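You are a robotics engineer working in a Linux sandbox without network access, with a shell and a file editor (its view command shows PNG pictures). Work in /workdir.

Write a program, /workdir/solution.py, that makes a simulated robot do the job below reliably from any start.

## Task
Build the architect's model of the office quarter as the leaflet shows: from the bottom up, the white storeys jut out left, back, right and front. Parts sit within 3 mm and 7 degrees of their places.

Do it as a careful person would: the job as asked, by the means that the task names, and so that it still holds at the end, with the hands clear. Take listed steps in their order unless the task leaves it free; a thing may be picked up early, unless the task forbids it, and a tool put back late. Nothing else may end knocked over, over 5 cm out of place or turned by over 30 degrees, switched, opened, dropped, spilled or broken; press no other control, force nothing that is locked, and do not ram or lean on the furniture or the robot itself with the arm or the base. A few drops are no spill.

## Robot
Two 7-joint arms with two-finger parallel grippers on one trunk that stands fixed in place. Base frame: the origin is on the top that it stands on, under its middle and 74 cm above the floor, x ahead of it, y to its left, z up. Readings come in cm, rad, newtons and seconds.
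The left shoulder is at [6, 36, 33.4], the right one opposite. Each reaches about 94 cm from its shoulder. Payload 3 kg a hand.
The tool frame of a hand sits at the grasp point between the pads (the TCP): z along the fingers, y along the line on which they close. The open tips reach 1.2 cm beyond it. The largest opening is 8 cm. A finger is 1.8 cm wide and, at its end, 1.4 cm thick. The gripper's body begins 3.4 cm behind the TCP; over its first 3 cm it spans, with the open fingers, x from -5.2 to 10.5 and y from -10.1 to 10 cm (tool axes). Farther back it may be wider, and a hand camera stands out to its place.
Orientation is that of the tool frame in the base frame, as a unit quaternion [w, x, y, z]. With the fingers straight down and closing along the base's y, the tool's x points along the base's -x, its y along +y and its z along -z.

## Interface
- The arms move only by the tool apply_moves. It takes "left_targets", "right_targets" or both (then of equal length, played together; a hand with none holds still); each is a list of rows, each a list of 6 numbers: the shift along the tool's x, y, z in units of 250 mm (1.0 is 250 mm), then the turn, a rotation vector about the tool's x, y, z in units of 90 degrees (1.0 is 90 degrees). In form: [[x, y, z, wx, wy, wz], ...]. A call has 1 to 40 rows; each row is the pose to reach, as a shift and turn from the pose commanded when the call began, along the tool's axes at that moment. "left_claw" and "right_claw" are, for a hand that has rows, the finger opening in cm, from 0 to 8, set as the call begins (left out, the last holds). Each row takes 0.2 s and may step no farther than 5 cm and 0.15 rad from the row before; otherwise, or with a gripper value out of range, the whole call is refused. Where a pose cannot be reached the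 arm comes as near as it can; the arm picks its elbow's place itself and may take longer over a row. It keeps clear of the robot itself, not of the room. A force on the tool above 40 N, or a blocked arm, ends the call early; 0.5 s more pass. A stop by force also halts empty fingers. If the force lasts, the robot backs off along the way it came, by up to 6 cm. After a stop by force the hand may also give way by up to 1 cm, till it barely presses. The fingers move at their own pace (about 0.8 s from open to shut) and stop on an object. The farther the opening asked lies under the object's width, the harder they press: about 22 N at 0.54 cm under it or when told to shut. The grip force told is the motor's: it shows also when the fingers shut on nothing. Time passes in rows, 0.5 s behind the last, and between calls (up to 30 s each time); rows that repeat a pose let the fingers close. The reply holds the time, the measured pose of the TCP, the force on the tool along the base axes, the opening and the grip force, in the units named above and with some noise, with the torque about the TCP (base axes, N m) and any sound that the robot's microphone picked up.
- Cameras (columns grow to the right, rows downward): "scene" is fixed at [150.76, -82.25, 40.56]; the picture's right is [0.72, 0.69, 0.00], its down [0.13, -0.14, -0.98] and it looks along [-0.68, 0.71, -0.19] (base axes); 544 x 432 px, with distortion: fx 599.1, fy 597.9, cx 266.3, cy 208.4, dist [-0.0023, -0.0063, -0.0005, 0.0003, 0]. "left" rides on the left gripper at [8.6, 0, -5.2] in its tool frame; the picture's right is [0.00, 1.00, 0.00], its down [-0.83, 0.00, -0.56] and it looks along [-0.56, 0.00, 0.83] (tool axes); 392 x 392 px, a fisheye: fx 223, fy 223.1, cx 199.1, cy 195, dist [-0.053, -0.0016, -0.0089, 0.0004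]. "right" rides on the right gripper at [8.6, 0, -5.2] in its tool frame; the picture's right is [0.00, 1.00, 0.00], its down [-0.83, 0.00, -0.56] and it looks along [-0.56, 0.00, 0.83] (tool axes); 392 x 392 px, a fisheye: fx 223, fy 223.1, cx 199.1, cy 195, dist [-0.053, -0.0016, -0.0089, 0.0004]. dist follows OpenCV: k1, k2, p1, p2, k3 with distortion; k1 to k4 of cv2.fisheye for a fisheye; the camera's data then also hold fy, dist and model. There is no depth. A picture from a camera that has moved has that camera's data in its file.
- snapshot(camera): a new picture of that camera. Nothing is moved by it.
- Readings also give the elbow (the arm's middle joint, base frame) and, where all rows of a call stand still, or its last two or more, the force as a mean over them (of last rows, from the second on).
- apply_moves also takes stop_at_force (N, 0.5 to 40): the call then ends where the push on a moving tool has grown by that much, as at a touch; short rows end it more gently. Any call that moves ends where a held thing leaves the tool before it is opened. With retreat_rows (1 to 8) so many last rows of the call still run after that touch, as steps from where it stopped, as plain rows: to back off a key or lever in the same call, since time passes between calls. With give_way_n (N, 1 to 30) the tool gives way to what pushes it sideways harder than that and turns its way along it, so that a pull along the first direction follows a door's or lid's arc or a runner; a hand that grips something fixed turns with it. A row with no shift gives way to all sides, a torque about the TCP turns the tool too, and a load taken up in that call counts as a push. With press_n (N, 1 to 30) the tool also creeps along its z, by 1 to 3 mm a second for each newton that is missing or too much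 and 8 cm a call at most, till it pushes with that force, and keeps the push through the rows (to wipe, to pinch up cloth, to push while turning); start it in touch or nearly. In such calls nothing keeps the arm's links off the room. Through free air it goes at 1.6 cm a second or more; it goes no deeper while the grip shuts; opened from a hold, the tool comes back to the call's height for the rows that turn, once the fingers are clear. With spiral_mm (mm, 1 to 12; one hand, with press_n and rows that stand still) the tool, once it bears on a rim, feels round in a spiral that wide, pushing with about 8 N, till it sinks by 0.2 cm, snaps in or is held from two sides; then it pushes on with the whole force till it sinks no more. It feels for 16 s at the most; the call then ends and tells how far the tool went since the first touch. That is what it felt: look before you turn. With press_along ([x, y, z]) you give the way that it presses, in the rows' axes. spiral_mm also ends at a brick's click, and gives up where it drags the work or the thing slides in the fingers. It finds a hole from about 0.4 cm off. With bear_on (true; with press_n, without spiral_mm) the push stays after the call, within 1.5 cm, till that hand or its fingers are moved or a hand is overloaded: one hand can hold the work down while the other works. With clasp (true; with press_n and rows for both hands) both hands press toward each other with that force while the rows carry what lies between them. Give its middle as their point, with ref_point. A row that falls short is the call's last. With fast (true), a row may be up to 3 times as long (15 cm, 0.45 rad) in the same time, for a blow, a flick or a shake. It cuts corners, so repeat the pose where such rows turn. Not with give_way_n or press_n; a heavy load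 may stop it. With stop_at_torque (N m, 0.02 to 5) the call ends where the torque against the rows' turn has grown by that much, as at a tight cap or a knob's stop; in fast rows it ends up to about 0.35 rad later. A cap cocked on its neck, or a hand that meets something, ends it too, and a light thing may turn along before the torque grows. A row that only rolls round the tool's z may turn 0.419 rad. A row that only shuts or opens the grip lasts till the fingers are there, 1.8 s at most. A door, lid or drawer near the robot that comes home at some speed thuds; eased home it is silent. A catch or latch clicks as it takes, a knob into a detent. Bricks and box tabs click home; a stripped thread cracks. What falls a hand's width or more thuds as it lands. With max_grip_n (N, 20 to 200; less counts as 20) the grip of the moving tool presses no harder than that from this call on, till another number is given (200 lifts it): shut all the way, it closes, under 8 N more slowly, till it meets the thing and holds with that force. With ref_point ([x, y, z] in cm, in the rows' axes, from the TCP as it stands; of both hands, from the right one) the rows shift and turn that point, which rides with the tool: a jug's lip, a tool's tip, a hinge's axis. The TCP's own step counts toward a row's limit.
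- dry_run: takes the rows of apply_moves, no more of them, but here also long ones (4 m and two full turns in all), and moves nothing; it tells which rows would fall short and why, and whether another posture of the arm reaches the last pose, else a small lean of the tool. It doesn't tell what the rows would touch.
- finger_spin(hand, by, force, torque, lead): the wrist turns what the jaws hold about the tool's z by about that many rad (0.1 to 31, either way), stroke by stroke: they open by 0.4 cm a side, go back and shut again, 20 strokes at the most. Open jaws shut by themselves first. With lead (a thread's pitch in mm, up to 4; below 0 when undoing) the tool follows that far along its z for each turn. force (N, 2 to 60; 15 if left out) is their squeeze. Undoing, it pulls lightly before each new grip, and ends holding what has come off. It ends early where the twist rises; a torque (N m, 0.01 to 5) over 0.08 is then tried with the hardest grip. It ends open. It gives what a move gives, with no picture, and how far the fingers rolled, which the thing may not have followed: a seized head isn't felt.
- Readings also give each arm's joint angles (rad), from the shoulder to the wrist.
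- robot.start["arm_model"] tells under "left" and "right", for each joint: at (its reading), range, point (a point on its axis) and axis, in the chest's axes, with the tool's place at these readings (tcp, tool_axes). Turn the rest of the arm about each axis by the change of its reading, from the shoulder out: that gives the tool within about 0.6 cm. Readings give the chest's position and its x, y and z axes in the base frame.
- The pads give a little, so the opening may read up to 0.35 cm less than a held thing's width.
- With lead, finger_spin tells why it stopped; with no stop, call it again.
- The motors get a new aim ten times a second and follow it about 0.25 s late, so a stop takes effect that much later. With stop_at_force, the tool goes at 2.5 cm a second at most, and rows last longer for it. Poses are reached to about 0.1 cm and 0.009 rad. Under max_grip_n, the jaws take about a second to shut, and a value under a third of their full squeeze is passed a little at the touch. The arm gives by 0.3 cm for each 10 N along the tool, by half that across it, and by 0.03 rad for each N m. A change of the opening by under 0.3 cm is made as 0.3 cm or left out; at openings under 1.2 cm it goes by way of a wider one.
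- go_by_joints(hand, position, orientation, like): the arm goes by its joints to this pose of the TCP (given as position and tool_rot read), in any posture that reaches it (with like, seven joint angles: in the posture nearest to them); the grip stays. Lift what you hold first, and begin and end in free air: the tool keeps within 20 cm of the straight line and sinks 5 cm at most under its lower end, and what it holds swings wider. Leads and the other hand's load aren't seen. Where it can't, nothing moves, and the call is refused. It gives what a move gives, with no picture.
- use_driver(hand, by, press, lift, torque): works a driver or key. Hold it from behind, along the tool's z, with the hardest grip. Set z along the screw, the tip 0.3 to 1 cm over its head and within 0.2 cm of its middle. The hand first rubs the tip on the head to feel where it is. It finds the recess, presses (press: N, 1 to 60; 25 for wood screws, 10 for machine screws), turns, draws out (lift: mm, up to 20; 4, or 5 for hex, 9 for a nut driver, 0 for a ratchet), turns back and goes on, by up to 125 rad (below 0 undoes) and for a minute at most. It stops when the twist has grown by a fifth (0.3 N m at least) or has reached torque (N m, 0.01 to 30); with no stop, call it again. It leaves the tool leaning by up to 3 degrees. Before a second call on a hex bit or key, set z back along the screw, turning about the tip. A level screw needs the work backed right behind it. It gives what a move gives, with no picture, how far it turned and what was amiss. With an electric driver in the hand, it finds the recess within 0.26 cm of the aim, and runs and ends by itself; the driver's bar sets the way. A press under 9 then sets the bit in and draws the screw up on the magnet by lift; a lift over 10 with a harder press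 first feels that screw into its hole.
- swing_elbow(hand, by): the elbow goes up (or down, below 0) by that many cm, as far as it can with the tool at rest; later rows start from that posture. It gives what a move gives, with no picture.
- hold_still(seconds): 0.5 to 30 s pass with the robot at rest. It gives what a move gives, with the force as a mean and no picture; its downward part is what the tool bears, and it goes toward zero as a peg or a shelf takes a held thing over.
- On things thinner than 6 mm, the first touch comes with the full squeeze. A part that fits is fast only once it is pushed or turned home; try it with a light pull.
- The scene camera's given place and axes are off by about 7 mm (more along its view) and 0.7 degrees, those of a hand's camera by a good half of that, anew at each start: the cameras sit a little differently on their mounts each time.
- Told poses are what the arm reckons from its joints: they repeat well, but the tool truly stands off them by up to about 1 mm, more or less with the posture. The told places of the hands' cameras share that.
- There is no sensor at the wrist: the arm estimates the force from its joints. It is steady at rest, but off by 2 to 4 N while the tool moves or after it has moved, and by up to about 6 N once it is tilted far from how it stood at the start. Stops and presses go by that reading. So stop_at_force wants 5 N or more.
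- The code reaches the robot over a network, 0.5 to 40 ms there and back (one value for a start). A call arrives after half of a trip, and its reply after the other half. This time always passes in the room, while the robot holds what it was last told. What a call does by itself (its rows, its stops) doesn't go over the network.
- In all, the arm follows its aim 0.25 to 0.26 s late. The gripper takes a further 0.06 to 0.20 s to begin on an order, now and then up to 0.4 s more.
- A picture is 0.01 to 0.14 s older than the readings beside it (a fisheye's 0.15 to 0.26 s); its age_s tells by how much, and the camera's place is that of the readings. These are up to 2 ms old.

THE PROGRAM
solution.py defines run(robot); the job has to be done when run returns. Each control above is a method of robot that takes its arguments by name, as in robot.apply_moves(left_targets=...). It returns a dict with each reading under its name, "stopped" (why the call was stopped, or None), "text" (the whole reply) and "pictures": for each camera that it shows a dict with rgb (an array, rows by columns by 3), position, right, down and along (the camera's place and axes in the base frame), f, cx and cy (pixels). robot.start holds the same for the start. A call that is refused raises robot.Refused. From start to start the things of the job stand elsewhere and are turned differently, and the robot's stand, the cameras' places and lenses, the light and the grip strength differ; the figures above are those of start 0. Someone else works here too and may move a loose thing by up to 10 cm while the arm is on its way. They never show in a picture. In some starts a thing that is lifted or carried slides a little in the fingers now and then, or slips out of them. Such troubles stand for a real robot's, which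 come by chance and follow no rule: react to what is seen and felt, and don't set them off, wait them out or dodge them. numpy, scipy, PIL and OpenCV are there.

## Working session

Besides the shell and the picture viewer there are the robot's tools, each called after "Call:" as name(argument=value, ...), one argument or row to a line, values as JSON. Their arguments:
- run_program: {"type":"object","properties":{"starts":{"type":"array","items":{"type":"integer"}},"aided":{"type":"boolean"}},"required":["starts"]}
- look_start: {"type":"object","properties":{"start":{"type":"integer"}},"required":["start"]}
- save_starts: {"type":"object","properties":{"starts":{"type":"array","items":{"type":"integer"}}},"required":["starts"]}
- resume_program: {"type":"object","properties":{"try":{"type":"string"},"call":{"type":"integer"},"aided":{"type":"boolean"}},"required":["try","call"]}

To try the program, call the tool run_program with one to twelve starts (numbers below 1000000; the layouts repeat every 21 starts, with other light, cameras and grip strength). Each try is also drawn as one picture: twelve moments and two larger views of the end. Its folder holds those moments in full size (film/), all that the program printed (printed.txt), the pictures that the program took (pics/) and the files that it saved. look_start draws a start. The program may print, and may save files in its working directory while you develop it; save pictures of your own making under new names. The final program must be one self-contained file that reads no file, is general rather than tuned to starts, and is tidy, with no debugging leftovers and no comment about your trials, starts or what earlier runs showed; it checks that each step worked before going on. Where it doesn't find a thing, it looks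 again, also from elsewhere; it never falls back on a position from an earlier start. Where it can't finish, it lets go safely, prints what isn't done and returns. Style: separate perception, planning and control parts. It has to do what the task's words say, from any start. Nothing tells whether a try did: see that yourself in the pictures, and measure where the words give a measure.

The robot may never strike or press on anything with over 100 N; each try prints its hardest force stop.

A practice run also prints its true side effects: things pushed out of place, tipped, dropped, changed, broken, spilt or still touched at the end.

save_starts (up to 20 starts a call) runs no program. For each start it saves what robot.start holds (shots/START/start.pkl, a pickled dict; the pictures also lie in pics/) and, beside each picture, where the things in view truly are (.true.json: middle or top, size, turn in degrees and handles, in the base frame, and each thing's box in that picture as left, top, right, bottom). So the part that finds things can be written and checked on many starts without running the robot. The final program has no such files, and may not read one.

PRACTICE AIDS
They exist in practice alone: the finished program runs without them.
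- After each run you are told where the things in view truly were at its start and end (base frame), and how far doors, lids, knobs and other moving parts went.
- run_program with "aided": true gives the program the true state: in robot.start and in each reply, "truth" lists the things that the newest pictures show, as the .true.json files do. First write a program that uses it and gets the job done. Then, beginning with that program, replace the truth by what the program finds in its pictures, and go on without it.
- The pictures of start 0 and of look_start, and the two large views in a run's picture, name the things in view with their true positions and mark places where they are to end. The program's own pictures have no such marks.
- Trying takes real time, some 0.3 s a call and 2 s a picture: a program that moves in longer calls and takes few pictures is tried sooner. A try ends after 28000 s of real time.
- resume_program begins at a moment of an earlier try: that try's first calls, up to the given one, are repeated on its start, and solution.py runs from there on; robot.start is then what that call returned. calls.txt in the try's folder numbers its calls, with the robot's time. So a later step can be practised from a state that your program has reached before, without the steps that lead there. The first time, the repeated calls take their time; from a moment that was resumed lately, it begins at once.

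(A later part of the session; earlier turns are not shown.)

```bash
cd /workdir; cat src/1_*.py; cat src/4_planning.py
```

```text
"""Builds the architect's model of the office quarter with two arms.

Lengths are in cm, poses are 4x4 matrices in the robot's base frame. The file has six parts:
geometry, the kit (shapes and the leaflet's steps), perception, planning, control and the job.
"""
import contextlib
import itertools
from collections import Counter, namedtuple
from functools import cached_property, lru_cache

import cv2
import numpy as np
from scipy.spatial import ConvexHull
from scipy.spatial.distance import cdist
from scipy.spatial.transform import Rotation

# ======================================================================================
# Geometry
# ======================================================================================

EX, EY, EZ = np.eye(3)


def unit(v):
    v = np.asarray(v, float)
    return v / (np.linalg.norm(v, axis=-1, keepdims=True) + 1e-12)


def turn(axis, degrees):
    return Rotation.from_rotvec(unit(axis) * np.radians(degrees)).as_matrix()


def pose(position=(0, 0, 0), rotation=np.eye(3)):
    result = np.eye(4)
    result[:3, :3], result[:3, 3] = rotation, position
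    return result


def inverse(frame):
    return pose(-frame[:3, :3].T @ frame[:3, 3], frame[:3, :3].T)


def transform(frame, points):
    return np.asarray(points, float) @ frame[:3, :3].T + frame[:3, 3]


def shifted(frame, shift):
    return pose(frame[:3, 3] + shift, frame[:3, :3])


def raised(frame, height):
    return shifted(frame, EZ * height)


def backed(tool, distance):
    """The tool's pose drawn back along its fingers."""
    return shifted(tool, -distance * tool[:3, 2])


def twisted(frame, twist, centre):
    """The frame shifted by twist[:3] and turned about centre by the rotation vector twist[3:]."""
    rotation = Rotation.from_rotvec(twist[3:]).as_matrix()
    return pose(centre + twist[:3] + rotation @ (frame[:3, 3] - centre), rotation @ frame[:3, :3])


def twist_between(start, end, point=(0, 0, 0)):
    """Shift of a point that rides with the frame, and the frame's rotation vector."""
    spin = Rotation.from_matrix(end[:3, :3] @ start[:3, :3].T).as_rotvec()
    return np.r_[transform(end, point) - transform(start, point), spin]


def degrees_between(a, b):
    return np.degrees(np.arccos(np.clip(np.sum(unit(a) * unit(b), axis=-1), -1, 1)))


def rotation_onto(a, b):
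    """The smallest rotation that takes direction a to direction b."""
    axis = np.cross(a, b)
    if np.linalg.norm(axis) < 1e-9:
        axis = np.cross(a, EX if abs(a[0]) < 0.9 else EY)
    return turn(axis, degrees_between(a, b))


def heading(direction):
    return np.degrees(np.arctan2(direction[..., 1], direction[..., 0]))


def wrapped_degrees(angle):
    return (angle + 180) % 360 - 180


def yaws(step, start=0.0, end=360.0):
    return np.array([turn(EZ, yaw) for yaw in np.arange(start, end, step)])


def grid(middle, reach, step):
    """Points on a level square, or rectangle, about a middle."""
    xs, ys = (np.arange(-int(half / step + 0.5), int(half / step + 0.5) + 1) * step
              for half in np.broadcast_to(reach, 2))
    return np.array([(x, y, 0) for x in xs for y in ys]) + middle


def block_of_points(middle, reach, top):
    """Points that fill the space over a level square, or rectangle, up to a height."""
    return np.vstack([grid((*middle[:2], z), reach, 0.75) for z in np.arange(0.9, top, 0.9)])


class Solid:
    """A convex body, as the half spaces normals . p + offsets <= 0."""

    def __init__(self, corners, planes=None):
        self.corners = np.asarray(corners, float)
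        if planes is None:
            planes = np.unique(ConvexHull(self.corners).equations.round(5), axis=0)
        self.normals, self.offsets = planes[:, :3], planes[:, 3]
        self.centre = (self.corners.min(0) + self.corners.max(0)) / 2
        self.radius = np.linalg.norm(self.corners - self.centre, axis=1).max()

    @classmethod
    def box(cls, low, high):
        planes = np.c_[np.r_[np.eye(3), -np.eye(3)], np.r_[-np.asarray(high, float), low]]
        return cls(list(itertools.product(*zip(low, high))), planes)

    @classmethod
    def lathe(cls, profile, sides=16):
        angles = np.arange(sides) * 2 * np.pi / sides
        return cls([(r * np.cos(a), r * np.sin(a), z) for r, z in profile for a in angles])

    def placed(self, frame):
        normals = self.normals @ frame[:3, :3].T
        return Solid(transform(frame, self.corners), np.c_[normals, self.offsets - normals @ frame[:3, 3]])

    def distance(self, points):
        """A lower bound of each point's distance from the body, negative inside."""
        return (points @ self.normals.T + self.offsets).max(-1)

    def hides(self, eye, points, shrink=0.04):
        """Which of the points the body hides from the eye."""
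        rays = points - eye
        along = np.clip(rays @ (self.centre - eye) / np.sum(rays * rays, 1), 0, 1)
        hidden = np.linalg.norm(eye + along[:, None] * rays - self.centre, axis=1) < self.radius
        if hidden.any():
            rate = rays[hidden] @ self.normals.T
            rate[np.abs(rate) < 1e-9] = 1e-9
            crossing = -(self.normals @ eye + self.offsets + shrink) / rate
            enter = np.where(rate < 0, crossing, 0).max(1).clip(0)
            leave = np.where(rate > 0, crossing, 1).min(1).clip(None, 1)
            hidden[hidden] = enter < leave
        return hidden

    def skin(self, spacing):
        """Points along the edges of the body and across its faces."""
        edges = {tuple(sorted(pair))
                 for face in ConvexHull(self.corners).simplices for pair in itertools.combinations(face, 2)}
        return np.vstack([np.linspace(start, end, 2 + int(np.linalg.norm(end - start) / spacing))
                          for start, end in self.corners[sorted(edges)]])


class Body:
    """Some solids, with points on their skin."""

    def __init__(self, solids, skin=np.zeros((0, 3))):
        self.solids, self.skin = solids, skin
        self.centres = np.array([solid.centre for solid in solids]).reshape(-1, 3)
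        self.radii = np.array([solid.radius for solid in solids])

    @classmethod
    def wrapped(cls, solids, spacing):
        return cls(solids, np.unique(np.vstack([solid.skin(spacing) for solid in solids]).round(2), axis=0))

    @classmethod
    def joined(cls, bodies):
        return cls([solid for body in bodies for solid in body.solids], np.vstack([body.skin for body in bodies]))

    def placed(self, frame):
        return Body([solid.placed(frame) for solid in self.solids], transform(frame, self.skin))

    def distances(self, points, most=2.0):
        """Each point's distance from the solids, negative inside of them, up to a most."""
        result = np.full(len(points), most)
        near = cdist(self.centres, points) < self.radii[:, None] + most
        for index in np.flatnonzero(near.any(1)):
            result[near[index]] = np.minimum(result[near[index]], self.solids[index].distance(points[near[index]]))
        return result

    def gap(self, other, frame):
        """The distance to another body that stands at a frame."""
        return min(self.distances(transform(frame, other.skin)).min(initial=2.0),
                   other.distances(transform(inverse(frame), self.skin)).min(initial=2.0))


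TABLE = Body([Solid.box((-200, -200, -20), (200, 200, 0))])


# ======================================================================================
# Planning
# ======================================================================================

POINTING_DOWN = np.diag([-1.0, 1.0, -1.0])
PAD_MIDDLE = 0.33
STAND_OFF = 7.0
HOVER, HIGH_HOVER, LONGEST_SLIDE = 1.2, 3.5, 2.4
LIFTS = 0.7, 1.5, 3.0
LEAST_GAP, CRUISE_GAP, CRUISE_FLOOR = 0.1, 1.5, 7.5
FREE_AIR, FREE_REACH = 36.0, 52.0
ROW_SHIFT, ROW_TURN = 4.5, 0.135
HANDOVER_COST, BLIND_COST, DETOUR_COST = 6.0, 8.0, 17.0

# The hand behind its fingers, in the tool frame and with a margin: palm, plug box, camera, its stalk and wrist.
HAND_BACK = Body.wrapped([
    Solid([(x * half, y * 10.4, z) for x in (-1, 1) for y in (-1, 1) for half, z in ((2.15, -3.3), (3.3, -10.5))]),
    Solid.box((-5.45, -2.0, -8.3), (-2.0, 2.0, -4.15)),
    Solid.box((6.9, -1.6, -8.5), (10.85, 1.6, -4.6)),
    Solid.box((2.0, -1.3, -10.3), (8.5, 1.3, -6.3)),
    Solid.box((-4.7, -9.8, -16.3), (4.7, 9.8, -10.5)),
    Solid.box((-5.2, -5.2, -27), (5.2, 5.2, -16.3))], 1.6)

# Balls that make up the forearm: each one's share of the way from the elbow to the wrist, and its bulge to the side.
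LINK_BALLS = ((0, 0), (0.25, 0), (0.5, 0), (0.75, 0), (1, 0), (0.54, 3.0), (0.77, 5.5), (1, 7.5))
LINK_RADIUS = 6.5

# The arms keep out of the room that the cameras do not survey, and off the side where the other one is parked.
UNSEEN = Body([Solid.box((-200, 65.3, 0), (200, 200, 200)), Solid.box((-200, -200, 0), (200, -65.3, 200)),
               Solid.box((-200, -200, 0), (-14.5, 200, 200))])
CROSS_REACH, SIDE_REACH = 35.0, 63.6


@lru_cache(maxsize=None)
def hand_body(opening):
    return Body.joined([Body.wrapped(finger_solids(opening), 0.5), HAND_BACK])


@lru_cache(maxsize=None)
def hand_corners(opening):
    return np.vstack([solid.corners for solid in finger_solids(opening)[::3] + HAND_BACK.solids])


class Grasp:
    """A way to hold a part: the tool's pose in the part's frame, and the width between the pads."""

    def __init__(self, shape, hold, width, cost=0.0, firm=True):
        self.shape, self.hold, self.width, self.cost, self.firm = shape, hold, width, cost, firm
        self.hand = hand_body(round(width, 1))

    @cached_property
    def fits(self):
        """Whether the hand touches the part with its pads only."""
        body, ajar = self.shape.body, hand_body(round(min(8.0, self.width + 0.6), 1))
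        return (body.gap(hand_body(round(self.width + 0.2, 1)), self.hold) > 0.02
                and all(body.gap(ajar, backed(self.hold, distance)) > 0.1 for distance in (0.7, 1.5, 3)))

    @cached_property
    def hides_trunk(self):
        """Whether the hand's camera sees a tree so much from above that the crown covers the trunk."""
        return self.shape is TREE and degrees_between(transform(self.hold, CAMERA_MOUNT[:3, 3]) - 0.7 * EZ, EZ) < 30


# An arm at a part that lies at a frame, with the opening for the way there and back.
Stance = namedtuple("Stance", "cost arm frame grasp opening")
# A part's way from where it is taken to where it is left, which is its seat or a free spot. With a
# handover, the meeting holds the stances of the giver and the taker.
Plan = namedtuple("Plan", "cost thing pick meeting drop seats")
# What a hand holds, with the grasp as it is now and as it was at first.
Load = namedtuple("Load", "thing grasp first_grasp")


class Arm:
    """An arm's kinematics, with its latest readings and what it holds."""

    def __init__(self, side, model, chest):
        self.side, self.camera = side, Camera()
        self.rest, self.limits = np.array(model["at"]), np.array(model["range"])
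        self.points, self.axes = transform(chest, model["point"]), np.array(model["axis"]) @ chest[:3, :3].T
        self.rest_tool = chest @ pose(model["tcp"], np.array(model["tool_axes"]).T)
        self.shoulder = self.points[0]
        self.outward = np.sign(self.shoulder[1])
        self.parking = pose(self.shoulder + (44, 11 * self.outward + 3, -3),
                            turn(EZ, -90 * self.outward) @ POINTING_DOWN)
        self.tool = self.commanded = self.rest_tool
        self.joints, self.opening, self.squeeze, self.bearing, self.load = self.rest, 8.0, 0.0, 0.0, None

    def forward(self, joints):
        """For each row of joint angles the tool's rotation and position, and the joints' points and axes."""
        rotation, shift = np.tile(np.eye(3), (len(joints), 1, 1)), np.zeros((len(joints), 3))
        spins = ((joints - self.rest)[..., None] * self.axes).reshape(-1, 3)
        turns = Rotation.from_rotvec(spins).as_matrix().reshape(-1, 7, 3, 3)
        points, axes = np.zeros((2, len(joints), 7, 3))
        for joint in range(7):
            points[:, joint], axes[:, joint] = rotation @ self.points[joint] + shift, rotation @ self.axes[joint]
            rotation = rotation @ turns[:, joint]
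            shift = points[:, joint] - rotation @ self.points[joint]
        return rotation @ self.rest_tool[:3, :3], rotation @ self.rest_tool[:3, 3] + shift, points, axes

    def solve(self, tools, joints, rounds, raising=0.0):
        """Moves rows of joint angles towards tool poses, raising the elbow at a rate; also tells which arrived."""
        for _ in range(rounds):
            rotation, position, points, axes = self.forward(joints)
            error = np.c_[(tools[:, :3, 3] - position) / 40,
                          Rotation.from_matrix(tools[:, :3, :3] @ rotation.transpose(0, 2, 1)).as_rotvec()]
            size = np.linalg.norm(error, axis=1)
            if size.max() < 0.004:
                break
            jacobian = np.concatenate([np.cross(axes, position[:, None] - points) / 40, axes], 2)
            pull = -raising * joints * (0, 0, 1, 0, 0, 0, 0) * np.clip(10 * size, 0, 1)[:, None]
            wanted = error * np.minimum(1, 0.3 / (size + 1e-9))[:, None] - np.einsum("njk,nj->nk", jacobian, pull)
            square = jacobian.transpose(0, 2, 1) @ jacobian + 0.002 * np.eye(6)
            joints = joints + pull + (jacobian @ np.linalg.solve(square, wanted[..., None]))[..., 0]
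        return joints, size < 0.01

    def postures(self, tools):
        """Joint angles for tool poses, with the elbow up; also tells which poses they reach."""
        joints = np.tile([0, 0.45, 0, 1.95, 0, 0.8, 0], (len(tools), 1))
        joints[:, 0] = np.radians(heading(tools[:, :3, 3] - self.shoulder)) * self.axes[0, 2]
        rotation, _, _, axes = self.forward(joints)
        spin = wrapped_degrees(tool_yaw(tools[:, :3, :3]) - tool_yaw(rotation))
        joints[:, 6] = np.radians(spin) * np.sign(axes[:, 6, 2])
        joints, reached = self.solve(tools, joints, 16, 0.15)
        middle = self.limits[6].mean()
        joints[:, 6] = middle + np.radians(wrapped_degrees(np.degrees(joints[:, 6] - middle)))
        return joints, reached

    def slack(self, joints):
        """The least angle by which the joints stay off their limits and the elbow off its full stretch."""
        return np.minimum(np.minimum(joints - self.limits[:, 0], self.limits[:, 1] - joints).min(1),
                          joints[:, 3] - 0.55)

    def links(self, joints):
        """The middles of balls that make up the elbow and the forearm."""
        _, _, points, axes = self.forward(joints)
        elbow, wrist = points[:, 3], points[:, 5]
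        forearm = [elbow + share * (wrist - elbow) - bulge * axes[:, 5] for share, bulge in LINK_BALLS]
        return np.stack(forearm + [points[:, 2]], 1)

    @staticmethod
    def links_clear(links, obstacles):
        return obstacles.distances(links.reshape(-1, 3), LINK_RADIUS).reshape(len(links), -1).min(1) >= LINK_RADIUS

    def strain(self, tools, obstacles):
< truncated lines 339-631 >
... further), [way.near(arm.tool, above, arm.tool)]))

    def viewpoints(self, arms, eye, target, yaw=None):
        """Arms and tool poses that put a camera at the eye and look at the target, the easiest first."""
        obstacles, options = self.obstacles(), []
        uprights = yaws(30, yaw or 0, (yaw or 0) + 359) @ POINTING_DOWN
        rotations = np.array([rotation_onto(upright @ CAMERA_MOUNT[:3, 2], unit(target - eye)) @ upright
                              for upright in uprights])
        tools = np.array([pose(eye - rotation @ CAMERA_MOUNT[:3, 3], rotation) for rotation in rotations])
        leans = degrees_between(rotations[..., 2], -EZ)
        for arm in arms:
            wish = tool_yaw(arm.tool[:3, :3]) if yaw is None else yaw
            costs = arm.strain(tools, obstacles) + np.where(leans < 46, (leans / 40) ** 2, np.inf)
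            costs += np.abs(wrapped_degrees(tool_yaw(rotations) - wish)) / (120 if yaw is None else 20)
            costs += np.linalg.norm(arm.tool[:3, 3] - eye) / 40
            body = arm.moving_body(8.0 if arm.load is None else None)
            options += [(cost, arm, tool) for cost, tool in zip(costs, tools) if cost < np.inf
                        and obstacles.gap(body, tool) >= CRUISE_GAP
                        and transform(tool, body.skin)[:, 2].min() >= CRUISE_FLOOR]
        return [option[1:] for option in sorted(options, key=lambda option: option[0])]

    def note_failure(self, stance):
        self.failures.append((stance.arm, stance.frame @ stance.grasp.hold))

    def doubted(self, stance):
        """The stance, at a higher cost for each time that one at its place has failed, and more so if it was alike."""
        if stance.frame is None:
            return stance
        twists = [(arm, twist_between(tool, stance.frame @ stance.grasp.hold)) for arm, tool in self.failures]
        doubt = sum(2.0 if arm is stance.arm and np.linalg.norm(twist[3:]) < 0.3 else 0.7
                    for arm, twist in twists if np.linalg.norm(twist[:3]) < 1.5)
        return stance._replace(cost=stance.cost + doubt)

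    def source(self, thing, ignored=(), least=LEAST_GAP, foreseen=()):
        frames = rolled_level(thing.shape, thing.frame) @ thing.shape.symmetries
        obstacles = Body.joined([self.obstacles([thing, *ignored]), *foreseen])
        return Site(thing.shape, frames, obstacles, 62, focus=thing.centre + 0.3 * EZ, least=least)

    def seat(self, index, ignored):
        step, aim = STEPS[index], self.world.aim(index)
        return Site(step.shape, aim @ step.shape.symmetries, self.obstacles(ignored), 95,
                    focus=aim[:3, 3] + (step.depth + 0.3) * EZ, blind_cost=BLIND_COST)

    def free_spots(self, thing, shunned, least, holder):
        """A site with the roomiest spots of the board near a part but far from shunned points, and its rests there."""
        shape, board = thing.shape, self.world.board
        spots = transform(board.frame, grid((0, 0, RACK_TOP), BOARD.corners.max(0)[:2] - shape.radius - 2, 1.5))
        others = [solid for solid in self.world.solids(thing) if solid is not board.body.solids[0]]
        room = Body(others).distances(spots, shape.radius + 4) - shape.radius
        costs = 2 * (1 - room / 4) ** 2 + np.linalg.norm(spots - thing.centre, axis=1) / 30 + 50 * (room < 0.3)
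        for point in shunned:
            costs += (16 - np.linalg.norm(spots - point, axis=1)).clip(0)
        costs += sum(1 - large.body.distances(spots, 12) / 12 for large in (self.world.leaflet, self.world.plinth))
        costs += (np.abs(spots[:, 1]) > 45) + (spots[:, 0] < 40)
        if holder:
            costs += (-holder.outward * spots[:, 1] - 16).clip(0)
        rests = [(np.eye(3), 8 * shape.is_peg), (turn(EX, 90), 3), (turn(EX, -90), 3), (turn(EX, 180), 9)]
        frames, frame_costs = [], []
        for _ in range(3):
            spot, cost = spots[costs.argmin()], costs.min()
            costs[np.linalg.norm(spots - spot, axis=1) < 8] = np.inf
            for (rest, rest_cost), yaw in itertools.product(rests[:2] if shape.is_peg else rests, yaws(30)):
                frame = pose(spot - yaw @ rest @ shape.centre, yaw @ rest)
                frame = raised(frame, BOARD_TOP - transform(frame, shape.skin)[:, 2].min())
                if not shape.is_round or shape.is_peg or abs(rest[2, 2]) > 0.5:
                    for symmetry in shape.symmetries[::6 if shape.is_round else 4]:
                        frames.append(frame @ symmetry)
                        frame_costs.append(cost + rest_cost)
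        return Site(shape, np.array(frames), self.obstacles([thing]), 62, np.array(frame_costs), least=least)

    def stances(self, site, budget, target=None, firm=True):
        """The stances at a site within a budget, cheapest first; with a target, those that may suit that too."""
        result, sites = [], [site, target] if target else [site]
        for grasp in grasps(site.shape):
            spare = budget - grasp.cost
            if (grasp.firm or not firm) and sum(each.lean_costs(grasp).min() for each in sites) <= spare \
                    and grasp.fits and sum(each.open_costs(grasp).min() for each in sites) <= spare:
                result += [self.doubted(site.stance(arm, grasp)) for arm in self.arms]
        result = [stance._replace(cost=stance.cost + stance.grasp.cost) for stance in result]
        return sorted((stance for stance in result if stance.cost < np.inf), key=lambda stance: stance.cost)

    def meeting(self, thing, give, take):
        """The cost and the two stances for passing a part between the arms, or None."""
        obstacles = self.obstacles([thing])
        for cost, symmetry, opening, release in pairings(give.grasp, take.grasp)[:2]:
            frames, costs = self.meeting_frames(give, symmetry @ take.grasp.hold)
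            sides = [(give.arm, give.grasp.hold), (take.arm, symmetry @ take.grasp.hold)]
            for arm, hold in sides:
                tools = np.r_[frames @ hold, frames @ backed(hold, STAND_OFF)]
                costs += arm.strain(tools, obstacles).reshape(2, -1).max(0) / 2
            for index in np.argsort(costs)[:np.isfinite(costs).sum()]:
                tools = [frames[index] @ hold for _, hold in sides]
                if all(obstacles.gap(hand_body(4.0), tool) >= CRUISE_GAP + 0.4
                       and transform(tool, HAND_BACK.skin)[:, 2].min() > CRUISE_FLOOR for tool in tools):
                    return cost + costs[index], (give._replace(frame=frames[index], opening=release),
                                                 take._replace(frame=frames[index] @ symmetry, opening=opening))
        return None

    def meeting_frames(self, give, other_hold):
        """Poses of a part in the air, with their costs, at which the two hands that hold it form a V."""
        ours, theirs = give.grasp.hold[:3, 2], other_hold[:3, 2]
        up, aside = -unit(ours + theirs), unit(theirs - ours) * give.arm.outward
        upright = np.array([np.cross(aside, up), aside, up])
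        frames, costs = [], []
        for spot, height, yaw, lean in itertools.product(grid(self.world.board.centre * (1, 0, 0), (0, 12), 12),
                                                         (15, 21, 32), (-25, 0, 25), (0, 20)):
            rotation = turn(EZ, yaw) @ turn(EY, lean) @ upright
            frames.append(pose(spot + height * EZ - rotation @ give.grasp.hold[:3, 3], rotation))
            costs.append((height - 15) / 12 + 0.5 * (np.linalg.norm((spot - self.world.plinth.centre)[:2]) < 14))
        return np.array(frames), np.array(costs)

    def direct_plans(self, thing, picks, target, seats):
        drops = [self.doubted(target.stance(pick.arm, pick.grasp)) for pick in picks]
        return [Plan(pick.cost + drop.cost, thing, pick, None, drop, seats)
                for pick, drop in zip(picks, drops) if drop.cost < np.inf]

    def handover_plans(self, thing, picks, drops, budget):
        pairs = [(pick.cost + drop.cost + HANDOVER_COST, pick, drop)
                 for pick in picks for drop in drops if pick.arm is not drop.arm]
        plans = []
        for cost, pick, drop in sorted(pairs, key=lambda pair: pair[0])[:150]:
            if cost > budget or len(plans) >= 4:
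                break
            meeting = self.meeting(thing, pick, drop)
            if meeting:
                plans.append(Plan(cost + meeting[0], thing, pick, meeting[1], drop, True))
        return plans

    def plan_seating(self, index, things, ignored=(), held=None):
        """The cheapest plan that takes one of the things, or the one held in a stance, to a step's seat."""
        sites = [(thing, None if held else self.source(thing, ignored), self.seat(index, [thing, *ignored]))
                 for thing in things]
        best = None
        for budget in (0.7, 2, 4, 7, 11, 16):
            plans = []
            for thing, source, target in sites:
                picks = [held] if held else self.stances(source, budget, target)
                plans += self.direct_plans(thing, picks, target, True)
                if budget > HANDOVER_COST:
                    spare = (budget - HANDOVER_COST) / 2 + 1
                    picks = [held] if held else self.stances(source, spare)
                    plans += self.handover_plans(thing, picks, self.stances(target, spare), budget + 3)
            best = min(plans, key=lambda plan: plan.cost, default=None)
            if best and best.cost <= 1.2 * budget + 1.8:
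                break
        return best

    def plan_set_down(self, thing, held=None, shunned=(), least=LEAST_GAP):
        """The cheapest plan that takes a thing, or the one held in a stance, to a free spot."""
        target = self.free_spots(thing, shunned, least if held else LEAST_GAP, held and held.arm)
        source = None if held else self.source(thing, least=least)
        for budget in (3, 7, 12):
            picks = [held] if held else self.stances(source, budget, firm=False)
            picks = [pick for arm in self.arms for pick in [pick for pick in picks if pick.arm is arm][:4]]
            plans = self.direct_plans(thing, picks, target, False)
            if plans:
                return min(plans, key=lambda plan: plan.cost)
        return None

    def plan_straightening(self, index):
        """The cheapest stance at the crown of a leaning tree from which it can be set upright, or None."""
        thing = self.world.seated[index]
        site = Site(TREE, rolled_level(TREE, thing.frame) @ TREE.symmetries, self.obstacles([thing]), 80,
                    focus=thing.centre + 0.3 * EZ, rises=[0.3])
        righting = self.world.righting(index, thing.frame)
        for stance in (stance for budget in (0.7, 2, 4, 7, 12)
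                       for stance in self.stances(site, budget, firm=budget < 7)):
            tool, grasp = righting @ stance.frame @ stance.grasp.hold, stance.grasp
            by_crown = 4 * PEG_RADIUS < grasp.width and abs(grasp.hold[2, 1]) < 0.1
            if by_crown and approach(site.obstacles, tool, grasp.width)[1]:
                return stance
        return None

    def covering(self, thing):
        """The loose parts that a thing would meet on its way straight up."""
        def gap(other, lift):
            return other.body.gap(thing.shape.body, raised(thing.frame, lift))

        return [other for other in self.world.loose
                if other is not thing and min(gap(other, lift) for lift in LIFTS) < min(gap(other, 0), 0) - 0.2]

    def on_seat(self, index):
        """The loose parts that lie on or over a step's seat."""
        body, aim = STEPS[index].shape.body, self.world.aim(index)
        return [thing for thing in self.world.loose
                if min(thing.body.gap(body, raised(aim, lift)) for lift in (0, 1.5, 3)) < 0.2]

    def uppermost(self, things):
        """The things and all that lies on them, from the top down."""
        pile = list(dict.fromkeys(things))
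        for thing in pile:
            pile += [other for other in self.covering(thing) if other not in pile]
        return sorted(pile, key=lambda thing: -thing.centre[2])

    def crowd_round(self, index, things):
        """The loose parts that keep the hand from the best way to do a step, and the points where they do."""
        wish = self.plan_seating(index, things, self.world.loose)
        if wish is None:
            return [], []
        stances = wish.pick, wish.drop
        return [other for other in self.world.loose if other is not wish.thing and any(
            approach(other.body, stance.frame @ stance.grasp.hold, stance.grasp.width)[0] > 2 for stance in stances)
        ], [stance.frame[:3, 3] for stance in stances]

    def detours(self, index, free, covers, desperate):
        """Plans, or None for each that fails, that make a step easier by moving a part to a free spot."""
        for thing in covers:
            yield self.plan_set_down(thing)
        for thing in free:
            yield None if thing.moves else self.plan_set_down(thing)
        crowd, points = self.crowd_round(index, free)
        for thing in sorted(crowd, key=lambda thing: thing.moves):
            yield None if thing.moves > 1 else self.plan_set_down(thing, shunned=points)
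        for least, thing in itertools.product((0.0, -0.2), covers + free + crowd) if desperate else ():
            yield self.plan_set_down(thing, shunned=[thing.centre], least=least)

    def plan_rescue(self, thing):
        """A plan that takes a part away if the growing model would shut it in; else None."""
        world = self.world
        if world.plinth.body.distances(thing.centre[None], 12)[0] >= 12:
            return None
        last = max(index for index, step in enumerate(STEPS) if step.shape is thing.shape)
        model = [STEPS[index].shape.body.placed(world.place(index)) for index in range(last)]
        site = self.source(thing, world.loose, foreseen=model)
        for stance in (stance for budget in (0.5, 3, 7, 10) for stance in self.stances(site, budget, firm=False)):
            if approach(Body.joined([UNSEEN, *model]), stance.frame @ stance.grasp.hold, stance.grasp.width, 0.5)[1]:
                return None
        return self.plan_set_down(thing)

    def plan_step(self, index):
        """The next thing to carry for a step: its part, or first a part to a spot where it is not in the way."""
        on_seat = self.on_seat(index)
        covers = {thing: [other for other in on_seat if other is not thing] + self.covering(thing)
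                  for thing in self.world.loose if thing.shape is STEPS[index].shape}
        free = [thing for thing in covers if not covers[thing]]
        plan = self.plan_seating(index, free)
        if plan and plan.cost < DETOUR_COST:
            return plan
        pile = self.uppermost(itertools.chain(*covers.values()) if covers else on_seat)
        return next(filter(None, self.detours(index, free, pile, plan is None)), plan)
```

```bash
cd /workdir; sed -n 140,440p src/4_planning.py
```

```text
    @staticmethod
    def links_clear(links, obstacles):
        return obstacles.distances(links.reshape(-1, 3), LINK_RADIUS).reshape(len(links), -1).min(1) >= LINK_RADIUS

    def strain(self, tools, obstacles):
        """A cost for each tool pose, without end where the arm cannot take it."""
        joints, reached = self.postures(tools)
        slack, links = self.slack(joints), self.links(joints)
        cost = 4 * (1 - slack / 0.7).clip(0) ** 2 + (1 - joints[:, 5] / 0.3).clip(0) + 0.3 * joints[:, 4] ** 2
        cost += (np.linalg.norm(tools[:, :2, 3] - self.shoulder[:2], axis=1) / 80) ** 2 + 0.03 * joints[:, 6] ** 2
        sides = np.c_[tools[:, 1, :3] @ hand_corners(8.0).T + tools[:, 1, 3:],
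                      links[:, :, 1] - LINK_RADIUS * self.outward]
        inside = ((-self.outward * sides).max(1) < CROSS_REACH) & ((self.outward * sides).max(1) < SIDE_REACH)
        return np.where(reached & (slack > 0.15) & inside & self.links_clear(links, obstacles), cost, np.inf)

    def can_follow(self, tools, obstacles):
        """Whether the arm gets through the tool poses from its present posture, no nearer to limits than it is now."""
        joints = [self.joints[None]]
        least = min(0.03, self.slack(joints[0])[0] - 0.02)
        for tool in tools:
            step, reached = self.solve(tool[None], joints[-1], 5)
            if not reached[0] or self.slack(step)[0] < least:
                return False
            joints.append(step)
        gaps = obstacles.distances(self.links(np.vstack(joints)).reshape(-1, 3), LINK_RADIUS).reshape(len(joints), -1)
        return gaps.min() >= gaps[0].min() - 0.5

    @property
    def sag(self):
        """How far the elbow has wandered round from its highest place, as an angle of the upper arm."""
        return abs(self.joints[2] - self.postures(self.tool[None])[0][0, 2])

    @property
    def is_parked(self):
        return np.linalg.norm(twist_between(self.tool, self.parking) * (1, 1, 1, 10, 10, 10)) < 2

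    @property
    def load_frame(self):
        return self.tool @ inverse(self.load.grasp.hold)

    def hold_at(self, frame):
        """Notes that the load is at a frame now."""
        thing, grasp, first_grasp = self.load
        self.load = Load(thing, Grasp(thing.shape, inverse(frame) @ self.tool, grasp.width), first_grasp)
        thing.move_to(frame)

    @property
    def holding(self):
        """The stance in which the arm holds its load now."""
        return Stance(0.0, self, self.load_frame, self.load.grasp, None)

    def moving_body(self, opening=None):
        """The hand with its load, in the tool frame."""
        hand = hand_body(round(self.opening if opening is None else opening, 1))
        if self.load is None:
            return hand
        return Body.joined([hand, self.load.thing.shape.body.placed(inverse(self.load.grasp.hold))])

    def standing_body(self):
        """The hand with its load, and the forearm, where they are now."""
        balls = [Solid.box(link - LINK_RADIUS * 0.8, link + LINK_RADIUS * 0.8)
                 for link in self.links(self.joints[None])[0]]
        return Body.joined([self.moving_body().placed(self.tool), Body(balls)])


def swing_vectors(rotations):
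    """The rotation vectors that lean a tool from straight down to its direction."""
    along = rotations[..., 2]
    return unit(np.cross(-EZ, along)) * np.arccos(np.clip(-along[..., 2:], -1, 1))


def tool_yaw(rotations):
    upright = Rotation.from_rotvec(-swing_vectors(rotations)).as_matrix() @ rotations
    return heading(-upright[..., 0])


def eased(rows):
    """Shares of a way that takes so many rows at full speed, with slower rows at both ends."""
    for count in itertools.count(1):
        steps = np.minimum(0.3 * np.minimum(np.arange(count) + 1, count - np.arange(count)), 1)
        if steps.sum() >= rows:
            return np.cumsum(steps) / steps.sum()


def leg(start, end, long_way=False, stride=ROW_SHIFT):
    """Tool poses from start to end; the tool turns about the vertical the short way round, or the long."""
    swings = swing_vectors(np.array([start[:3, :3], end[:3, :3]]))
    yaw = tool_yaw(start[:3, :3])
    spin = wrapped_degrees(tool_yaw(end[:3, :3]) - yaw)
    spin -= 360 * np.sign(spin) * long_way
    shift = end[:3, 3] - start[:3, 3]
    rows = max(np.linalg.norm(shift) / stride,
               (np.radians(abs(spin)) + np.linalg.norm(swings[1] - swings[0])) / ROW_TURN)
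    return [pose(start[:3, 3] + share * shift,
                 Rotation.from_rotvec(swings[0] + share * (swings[1] - swings[0])).as_matrix()
                 @ turn(EZ, yaw + share * spin) @ POINTING_DOWN) for share in eased(rows) if rows > 0.003]


@lru_cache(maxsize=None)
def grasps(shape):
    result = []
    for grip in shape.grips:
        for closing in [EY] if grip.closing is None else [grip.closing, -grip.closing]:
            for pitch, setback in itertools.product(range(0, 360, 15), grip.setbacks):
                along = turn(closing, pitch) @ (EZ if closing[2] == 0 else EX)
                hold = pose(grip.point - (PAD_MIDDLE + setback) * along,
                            np.c_[np.cross(closing, along), closing, along])
                result.append(Grasp(shape, hold, grip.width, grip.cost + 0.8 * setback, grip.firm))
    return result


def crowding(gap, comfort=0.8):
    return 3 * max(0.0, 1 - gap / comfort) ** 2


def approach(obstacles, tool, width, least=LEAST_GAP):
    """The cost of bringing the hand to a tool pose along its fingers and closing it there, with the best opening."""
    if obstacles.gap(hand_body(round(width, 1)), tool) < least:
        return np.inf, None
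    options = [(np.inf, None)]
    for margin, cost in ((1.8, 0), (1.1, 0.4), (0.6, 1.5)):
        opening = round(min(8.0, width + margin), 1)
        hand = hand_body(opening)
        if cost < min(options)[0] and obstacles.gap(hand, tool) >= least:
            gap = min(obstacles.gap(hand, backed(tool, distance)) for distance in (0.5, 1.5, 3, 5, STAND_OFF))
            if gap >= least:
                options.append((cost + crowding(gap - least + LEAST_GAP), opening))
    return min(options)


@lru_cache(maxsize=None)
def pairings(give, take):
    """Ways for two hands to hold a part at once, as cost, the taker's turn about the part and both openings."""
    options, giving = [], give.hand.placed(give.hold)
    for symmetry in give.shape.symmetries[::3 if give.shape.is_round else 1]:
        hold = symmetry @ take.hold
        if 55 < degrees_between(hold[:3, 2], give.hold[:3, 2]) < 140:
            cost, opening = approach(giving, hold, take.width, 0.35)
            more, release = approach(take.hand.placed(hold), give.hold, give.width, 0.35) if opening else (0, None)
            if release:
                options.append((cost + more + 0.7 * (1 - hold[:3, 0] @ give.hold[:3, 2]), symmetry, opening, release))
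    return sorted(options, key=lambda option: option[0])


def rolled_level(shape, frame):
    """A round part's pose, turned about its own axis so that its y lies level."""
    level = np.cross(EZ, frame[:3, 2])
    if not shape.is_round or np.linalg.norm(level) < 0.02:
        return frame
    return pose(frame[:3, 3], np.c_[np.cross(unit(level), frame[:3, 2]), unit(level), frame[:3, 2]])


class Site:
    """The frames at which a part is taken or may be left, and the arms' stances there.

    The tool leans no more than the steepest angle, keeps the least gap, also when it is raised by each of the
    rises, and should have the focus in sight.
    """

    def __init__(self, shape, frames, obstacles, steepest, costs=0.0, focus=None, least=LEAST_GAP, blind_cost=0.0,
                 rises=(1, 2.5, 4, 6)):
        self.shape, self.frames, self.obstacles, self.steepest, self.costs = shape, frames, obstacles, steepest, costs
        self.focus, self.least, self.blind_cost, self.rises = focus, least, blind_cost, rises
        self.stances, self.approaches, self.variant_costs = {}, {}, {}

    def lean_costs(self, grasp):
        lean = degrees_between(self.frames[:, :3, :3] @ grasp.hold[:3, 2], -EZ)
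        costs = (lean / 30) ** 2 + lean / 40 + self.costs + self.blind_cost * grasp.hides_trunk
        return np.where(lean <= self.steepest, costs, np.inf)

    def open_costs(self, grasp):
        """The lean costs, without end where a corner of the hand would be too near to something."""
        if grasp not in self.variant_costs:
            costs = self.variant_costs[grasp] = self.lean_costs(grasp)
            variants, corners = np.flatnonzero(np.isfinite(costs)), hand_corners(round(min(8.0, grasp.width + 0.6), 1))
            if len(variants):
                points = np.vstack([transform(tool, corners) for tool in self.frames[variants] @ grasp.hold])
                gaps = self.obstacles.distances(points, 0.2).reshape(len(variants), -1).min(1)
                costs[variants[gaps < self.least]] = np.inf
        return self.variant_costs[grasp].copy()

    def approach(self, grasp, variant):
        key = grasp, variant
        if key not in self.approaches:
            tool = self.frames[variant] @ grasp.hold
            cost, opening = approach(self.obstacles, tool, grasp.width, self.least)
            if opening and any(self.obstacles.gap(grasp.hand, raised(tool, rise)) < self.least for rise in self.rises):
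                cost = np.inf
            if cost < np.inf and self.focus is not None:
                for height, blind_cost in ((2.0, 3.0), (0.0, 0.7)):
                    eye = transform(raised(tool, height), CAMERA_MOUNT[:3, 3])
                    cost += blind_cost * any(solid.hides(eye, self.focus[None])[0] for solid in self.obstacles.solids)
            self.approaches[key] = cost, opening
        return self.approaches[key]

    def stance(self, arm, grasp):
        """The arm's cheapest stance with a grasp; its cost is without end if there is none."""
        key = arm, grasp
        if key not in self.stances:
            best, costs = Stance(np.inf, arm, None, grasp, None), self.open_costs(grasp)
            variants = np.flatnonzero(np.isfinite(costs))
            if len(variants):
                tools = self.frames[variants] @ grasp.hold
                strains = arm.strain(np.r_[tools, [backed(tool, STAND_OFF) for tool in tools]], self.obstacles)
                costs[variants] += strains.reshape(2, -1).max(0)
            for variant in np.argsort(costs):
                if costs[variant] >= best.cost:
                    break
                cost, opening = self.approach(grasp, variant)
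                if costs[variant] + cost < best.cost:
                    best = Stance(costs[variant] + cost, arm, self.frames[variant], grasp, opening)
            self.stances[key] = best
        return self.stances[key]


class Way:
    """Finds paths for a moving body among obstacles. One that escapes may begin too near, if it gets no nearer.

    On its way across, the body stays clear even if it hangs lower by the droop.
    """

    def __init__(self, body, obstacles, escapes, droop=0.0):
        self.body, self.obstacles, self.escapes, self.droop = body, obstacles, escapes, droop

    def straight(self, start, end, least, long_way=False):
        """Tool poses that keep the least gap, in shorter rows where it is narrow; else None."""
        tools, narrowest = leg(start, end, long_way), CRUISE_GAP
        widest = self.obstacles.gap(self.body, start) if self.escapes else np.inf
        for tool in tools:
            gap = self.obstacles.gap(self.body, tool)
            if gap < min(least, widest - 0.1):
                return None
            narrowest, widest = min(narrowest, gap), max(widest, gap)
        return tools if narrowest >= CRUISE_GAP else leg(start, end, long_way, ROW_SHIFT / 3)

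    def near(self, start, end, resting):
        """A straight path that comes no closer to things than the body is at a resting pose."""
        return self.straight(start, end, min(self.obstacles.gap(self.body, resting) - 0.15, LEAST_GAP))

    def clear_below(self, tools):
        return not self.droop or all(self.obstacles.gap(self.body, raised(tool, -self.droop)) >= LEAST_GAP
                                     for tool in tools)

    def over(self, start, goal):
        """Paths that go up, across and down, the lowest first."""
        twist, least = twist_between(start, goal), CRUISE_GAP
        nearby = np.linalg.norm(twist[:2]) < 3 and np.linalg.norm(twist[3:]) < 0.2
        if nearby:
            narrowest = min(self.obstacles.gap(self.body, end) for end in (start, goal))
            least = np.clip(0.8 * narrowest, LEAST_GAP, CRUISE_GAP)
        for height in np.arange(min(start[2, 3], goal[2, 3]), 46, 2.5):
            first, last = (raised(end, max(0, height - end[2, 3])) for end in (start, goal))
            for long_way in (False, True):
                lowest = min((self.body.skin @ tool[2, :3]).min() + tool[2, 3]
                             for tool in [first] + leg(first, last, long_way))
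                high_enough = lowest >= CRUISE_FLOOR or (nearby and not long_way)
                across = self.straight(first, last, least, long_way) if high_enough else None
                if across is not None and (nearby or self.clear_below(across)):
                    up, down = self.near(start, first, start), self.near(last, goal, goal)
                    if up is None or down is None:
                        return
                    yield up + across + down


class Planner:
    """Chooses grasps, handovers, viewpoints and routes that keep clear of what is known."""

    def __init__(self, world, arms):
        self.world, self.arms = world, arms
        self.failures = []

    def other(self, arm):
        return next(other for other in self.arms if other is not arm)

    def obstacles(self, without=()):
        return Body.joined([TABLE, UNSEEN] + [thing.body for thing in self.world.things if thing not in without])

    def route(self, arm, goal, opening=None):
        """Tool poses to a goal, or None if there is no way. At either end the hand may first draw back."""
        body, obstacles = arm.moving_body(opening), Body.joined([self.obstacles(), self.other(arm).standing_body()])
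        manners = (0, 0, False), (6, 0, False), (0, 6, False), (6, 6, False), (12, 12, False), (0, 0, True)
        for out, back, escapes in manners:
            way = Way(body, obstacles, escapes, LONGEST_SLIDE if arm.load and not escapes else 0.0)
            start, end = backed(arm.tool, out), backed(goal, back)
            leaving, arriving = way.near(arm.tool, start, arm.tool), way.near(end, goal, goal)
            if leaving is not None and arriving is not None:
                for tools in itertools.islice(way.over(start, end), 8):
                    if arm.can_follow(leaving + tools + arriving + [goal], way.obstacles):
                        return leaving + tools + arriving
        return None

    def way_up(self, arm):
        """Tool poses into free air well away from the shoulder, whatever the elbow does on the way; else None."""
        way = Way(arm.moving_body(), Body.joined([self.obstacles(), self.other(arm).standing_body()]), True)
        outward = (arm.tool[:3, 3] - arm.shoulder) * (1, 1, 0)
        above = raised(arm.tool, max(0, FREE_AIR - arm.tool[2, 3]))
        further = shifted(above, unit(outward) * max(0, FREE_REACH - np.linalg.norm(outward)))
        return next(itertools.chain(way.over(arm.tool, further), [way.near(arm.tool, above, arm.tool)]))

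    def viewpoints(self, arms, eye, target, yaw=None):
        """Arms and tool poses that put a camera at the eye and look at the target, the easiest first."""
```

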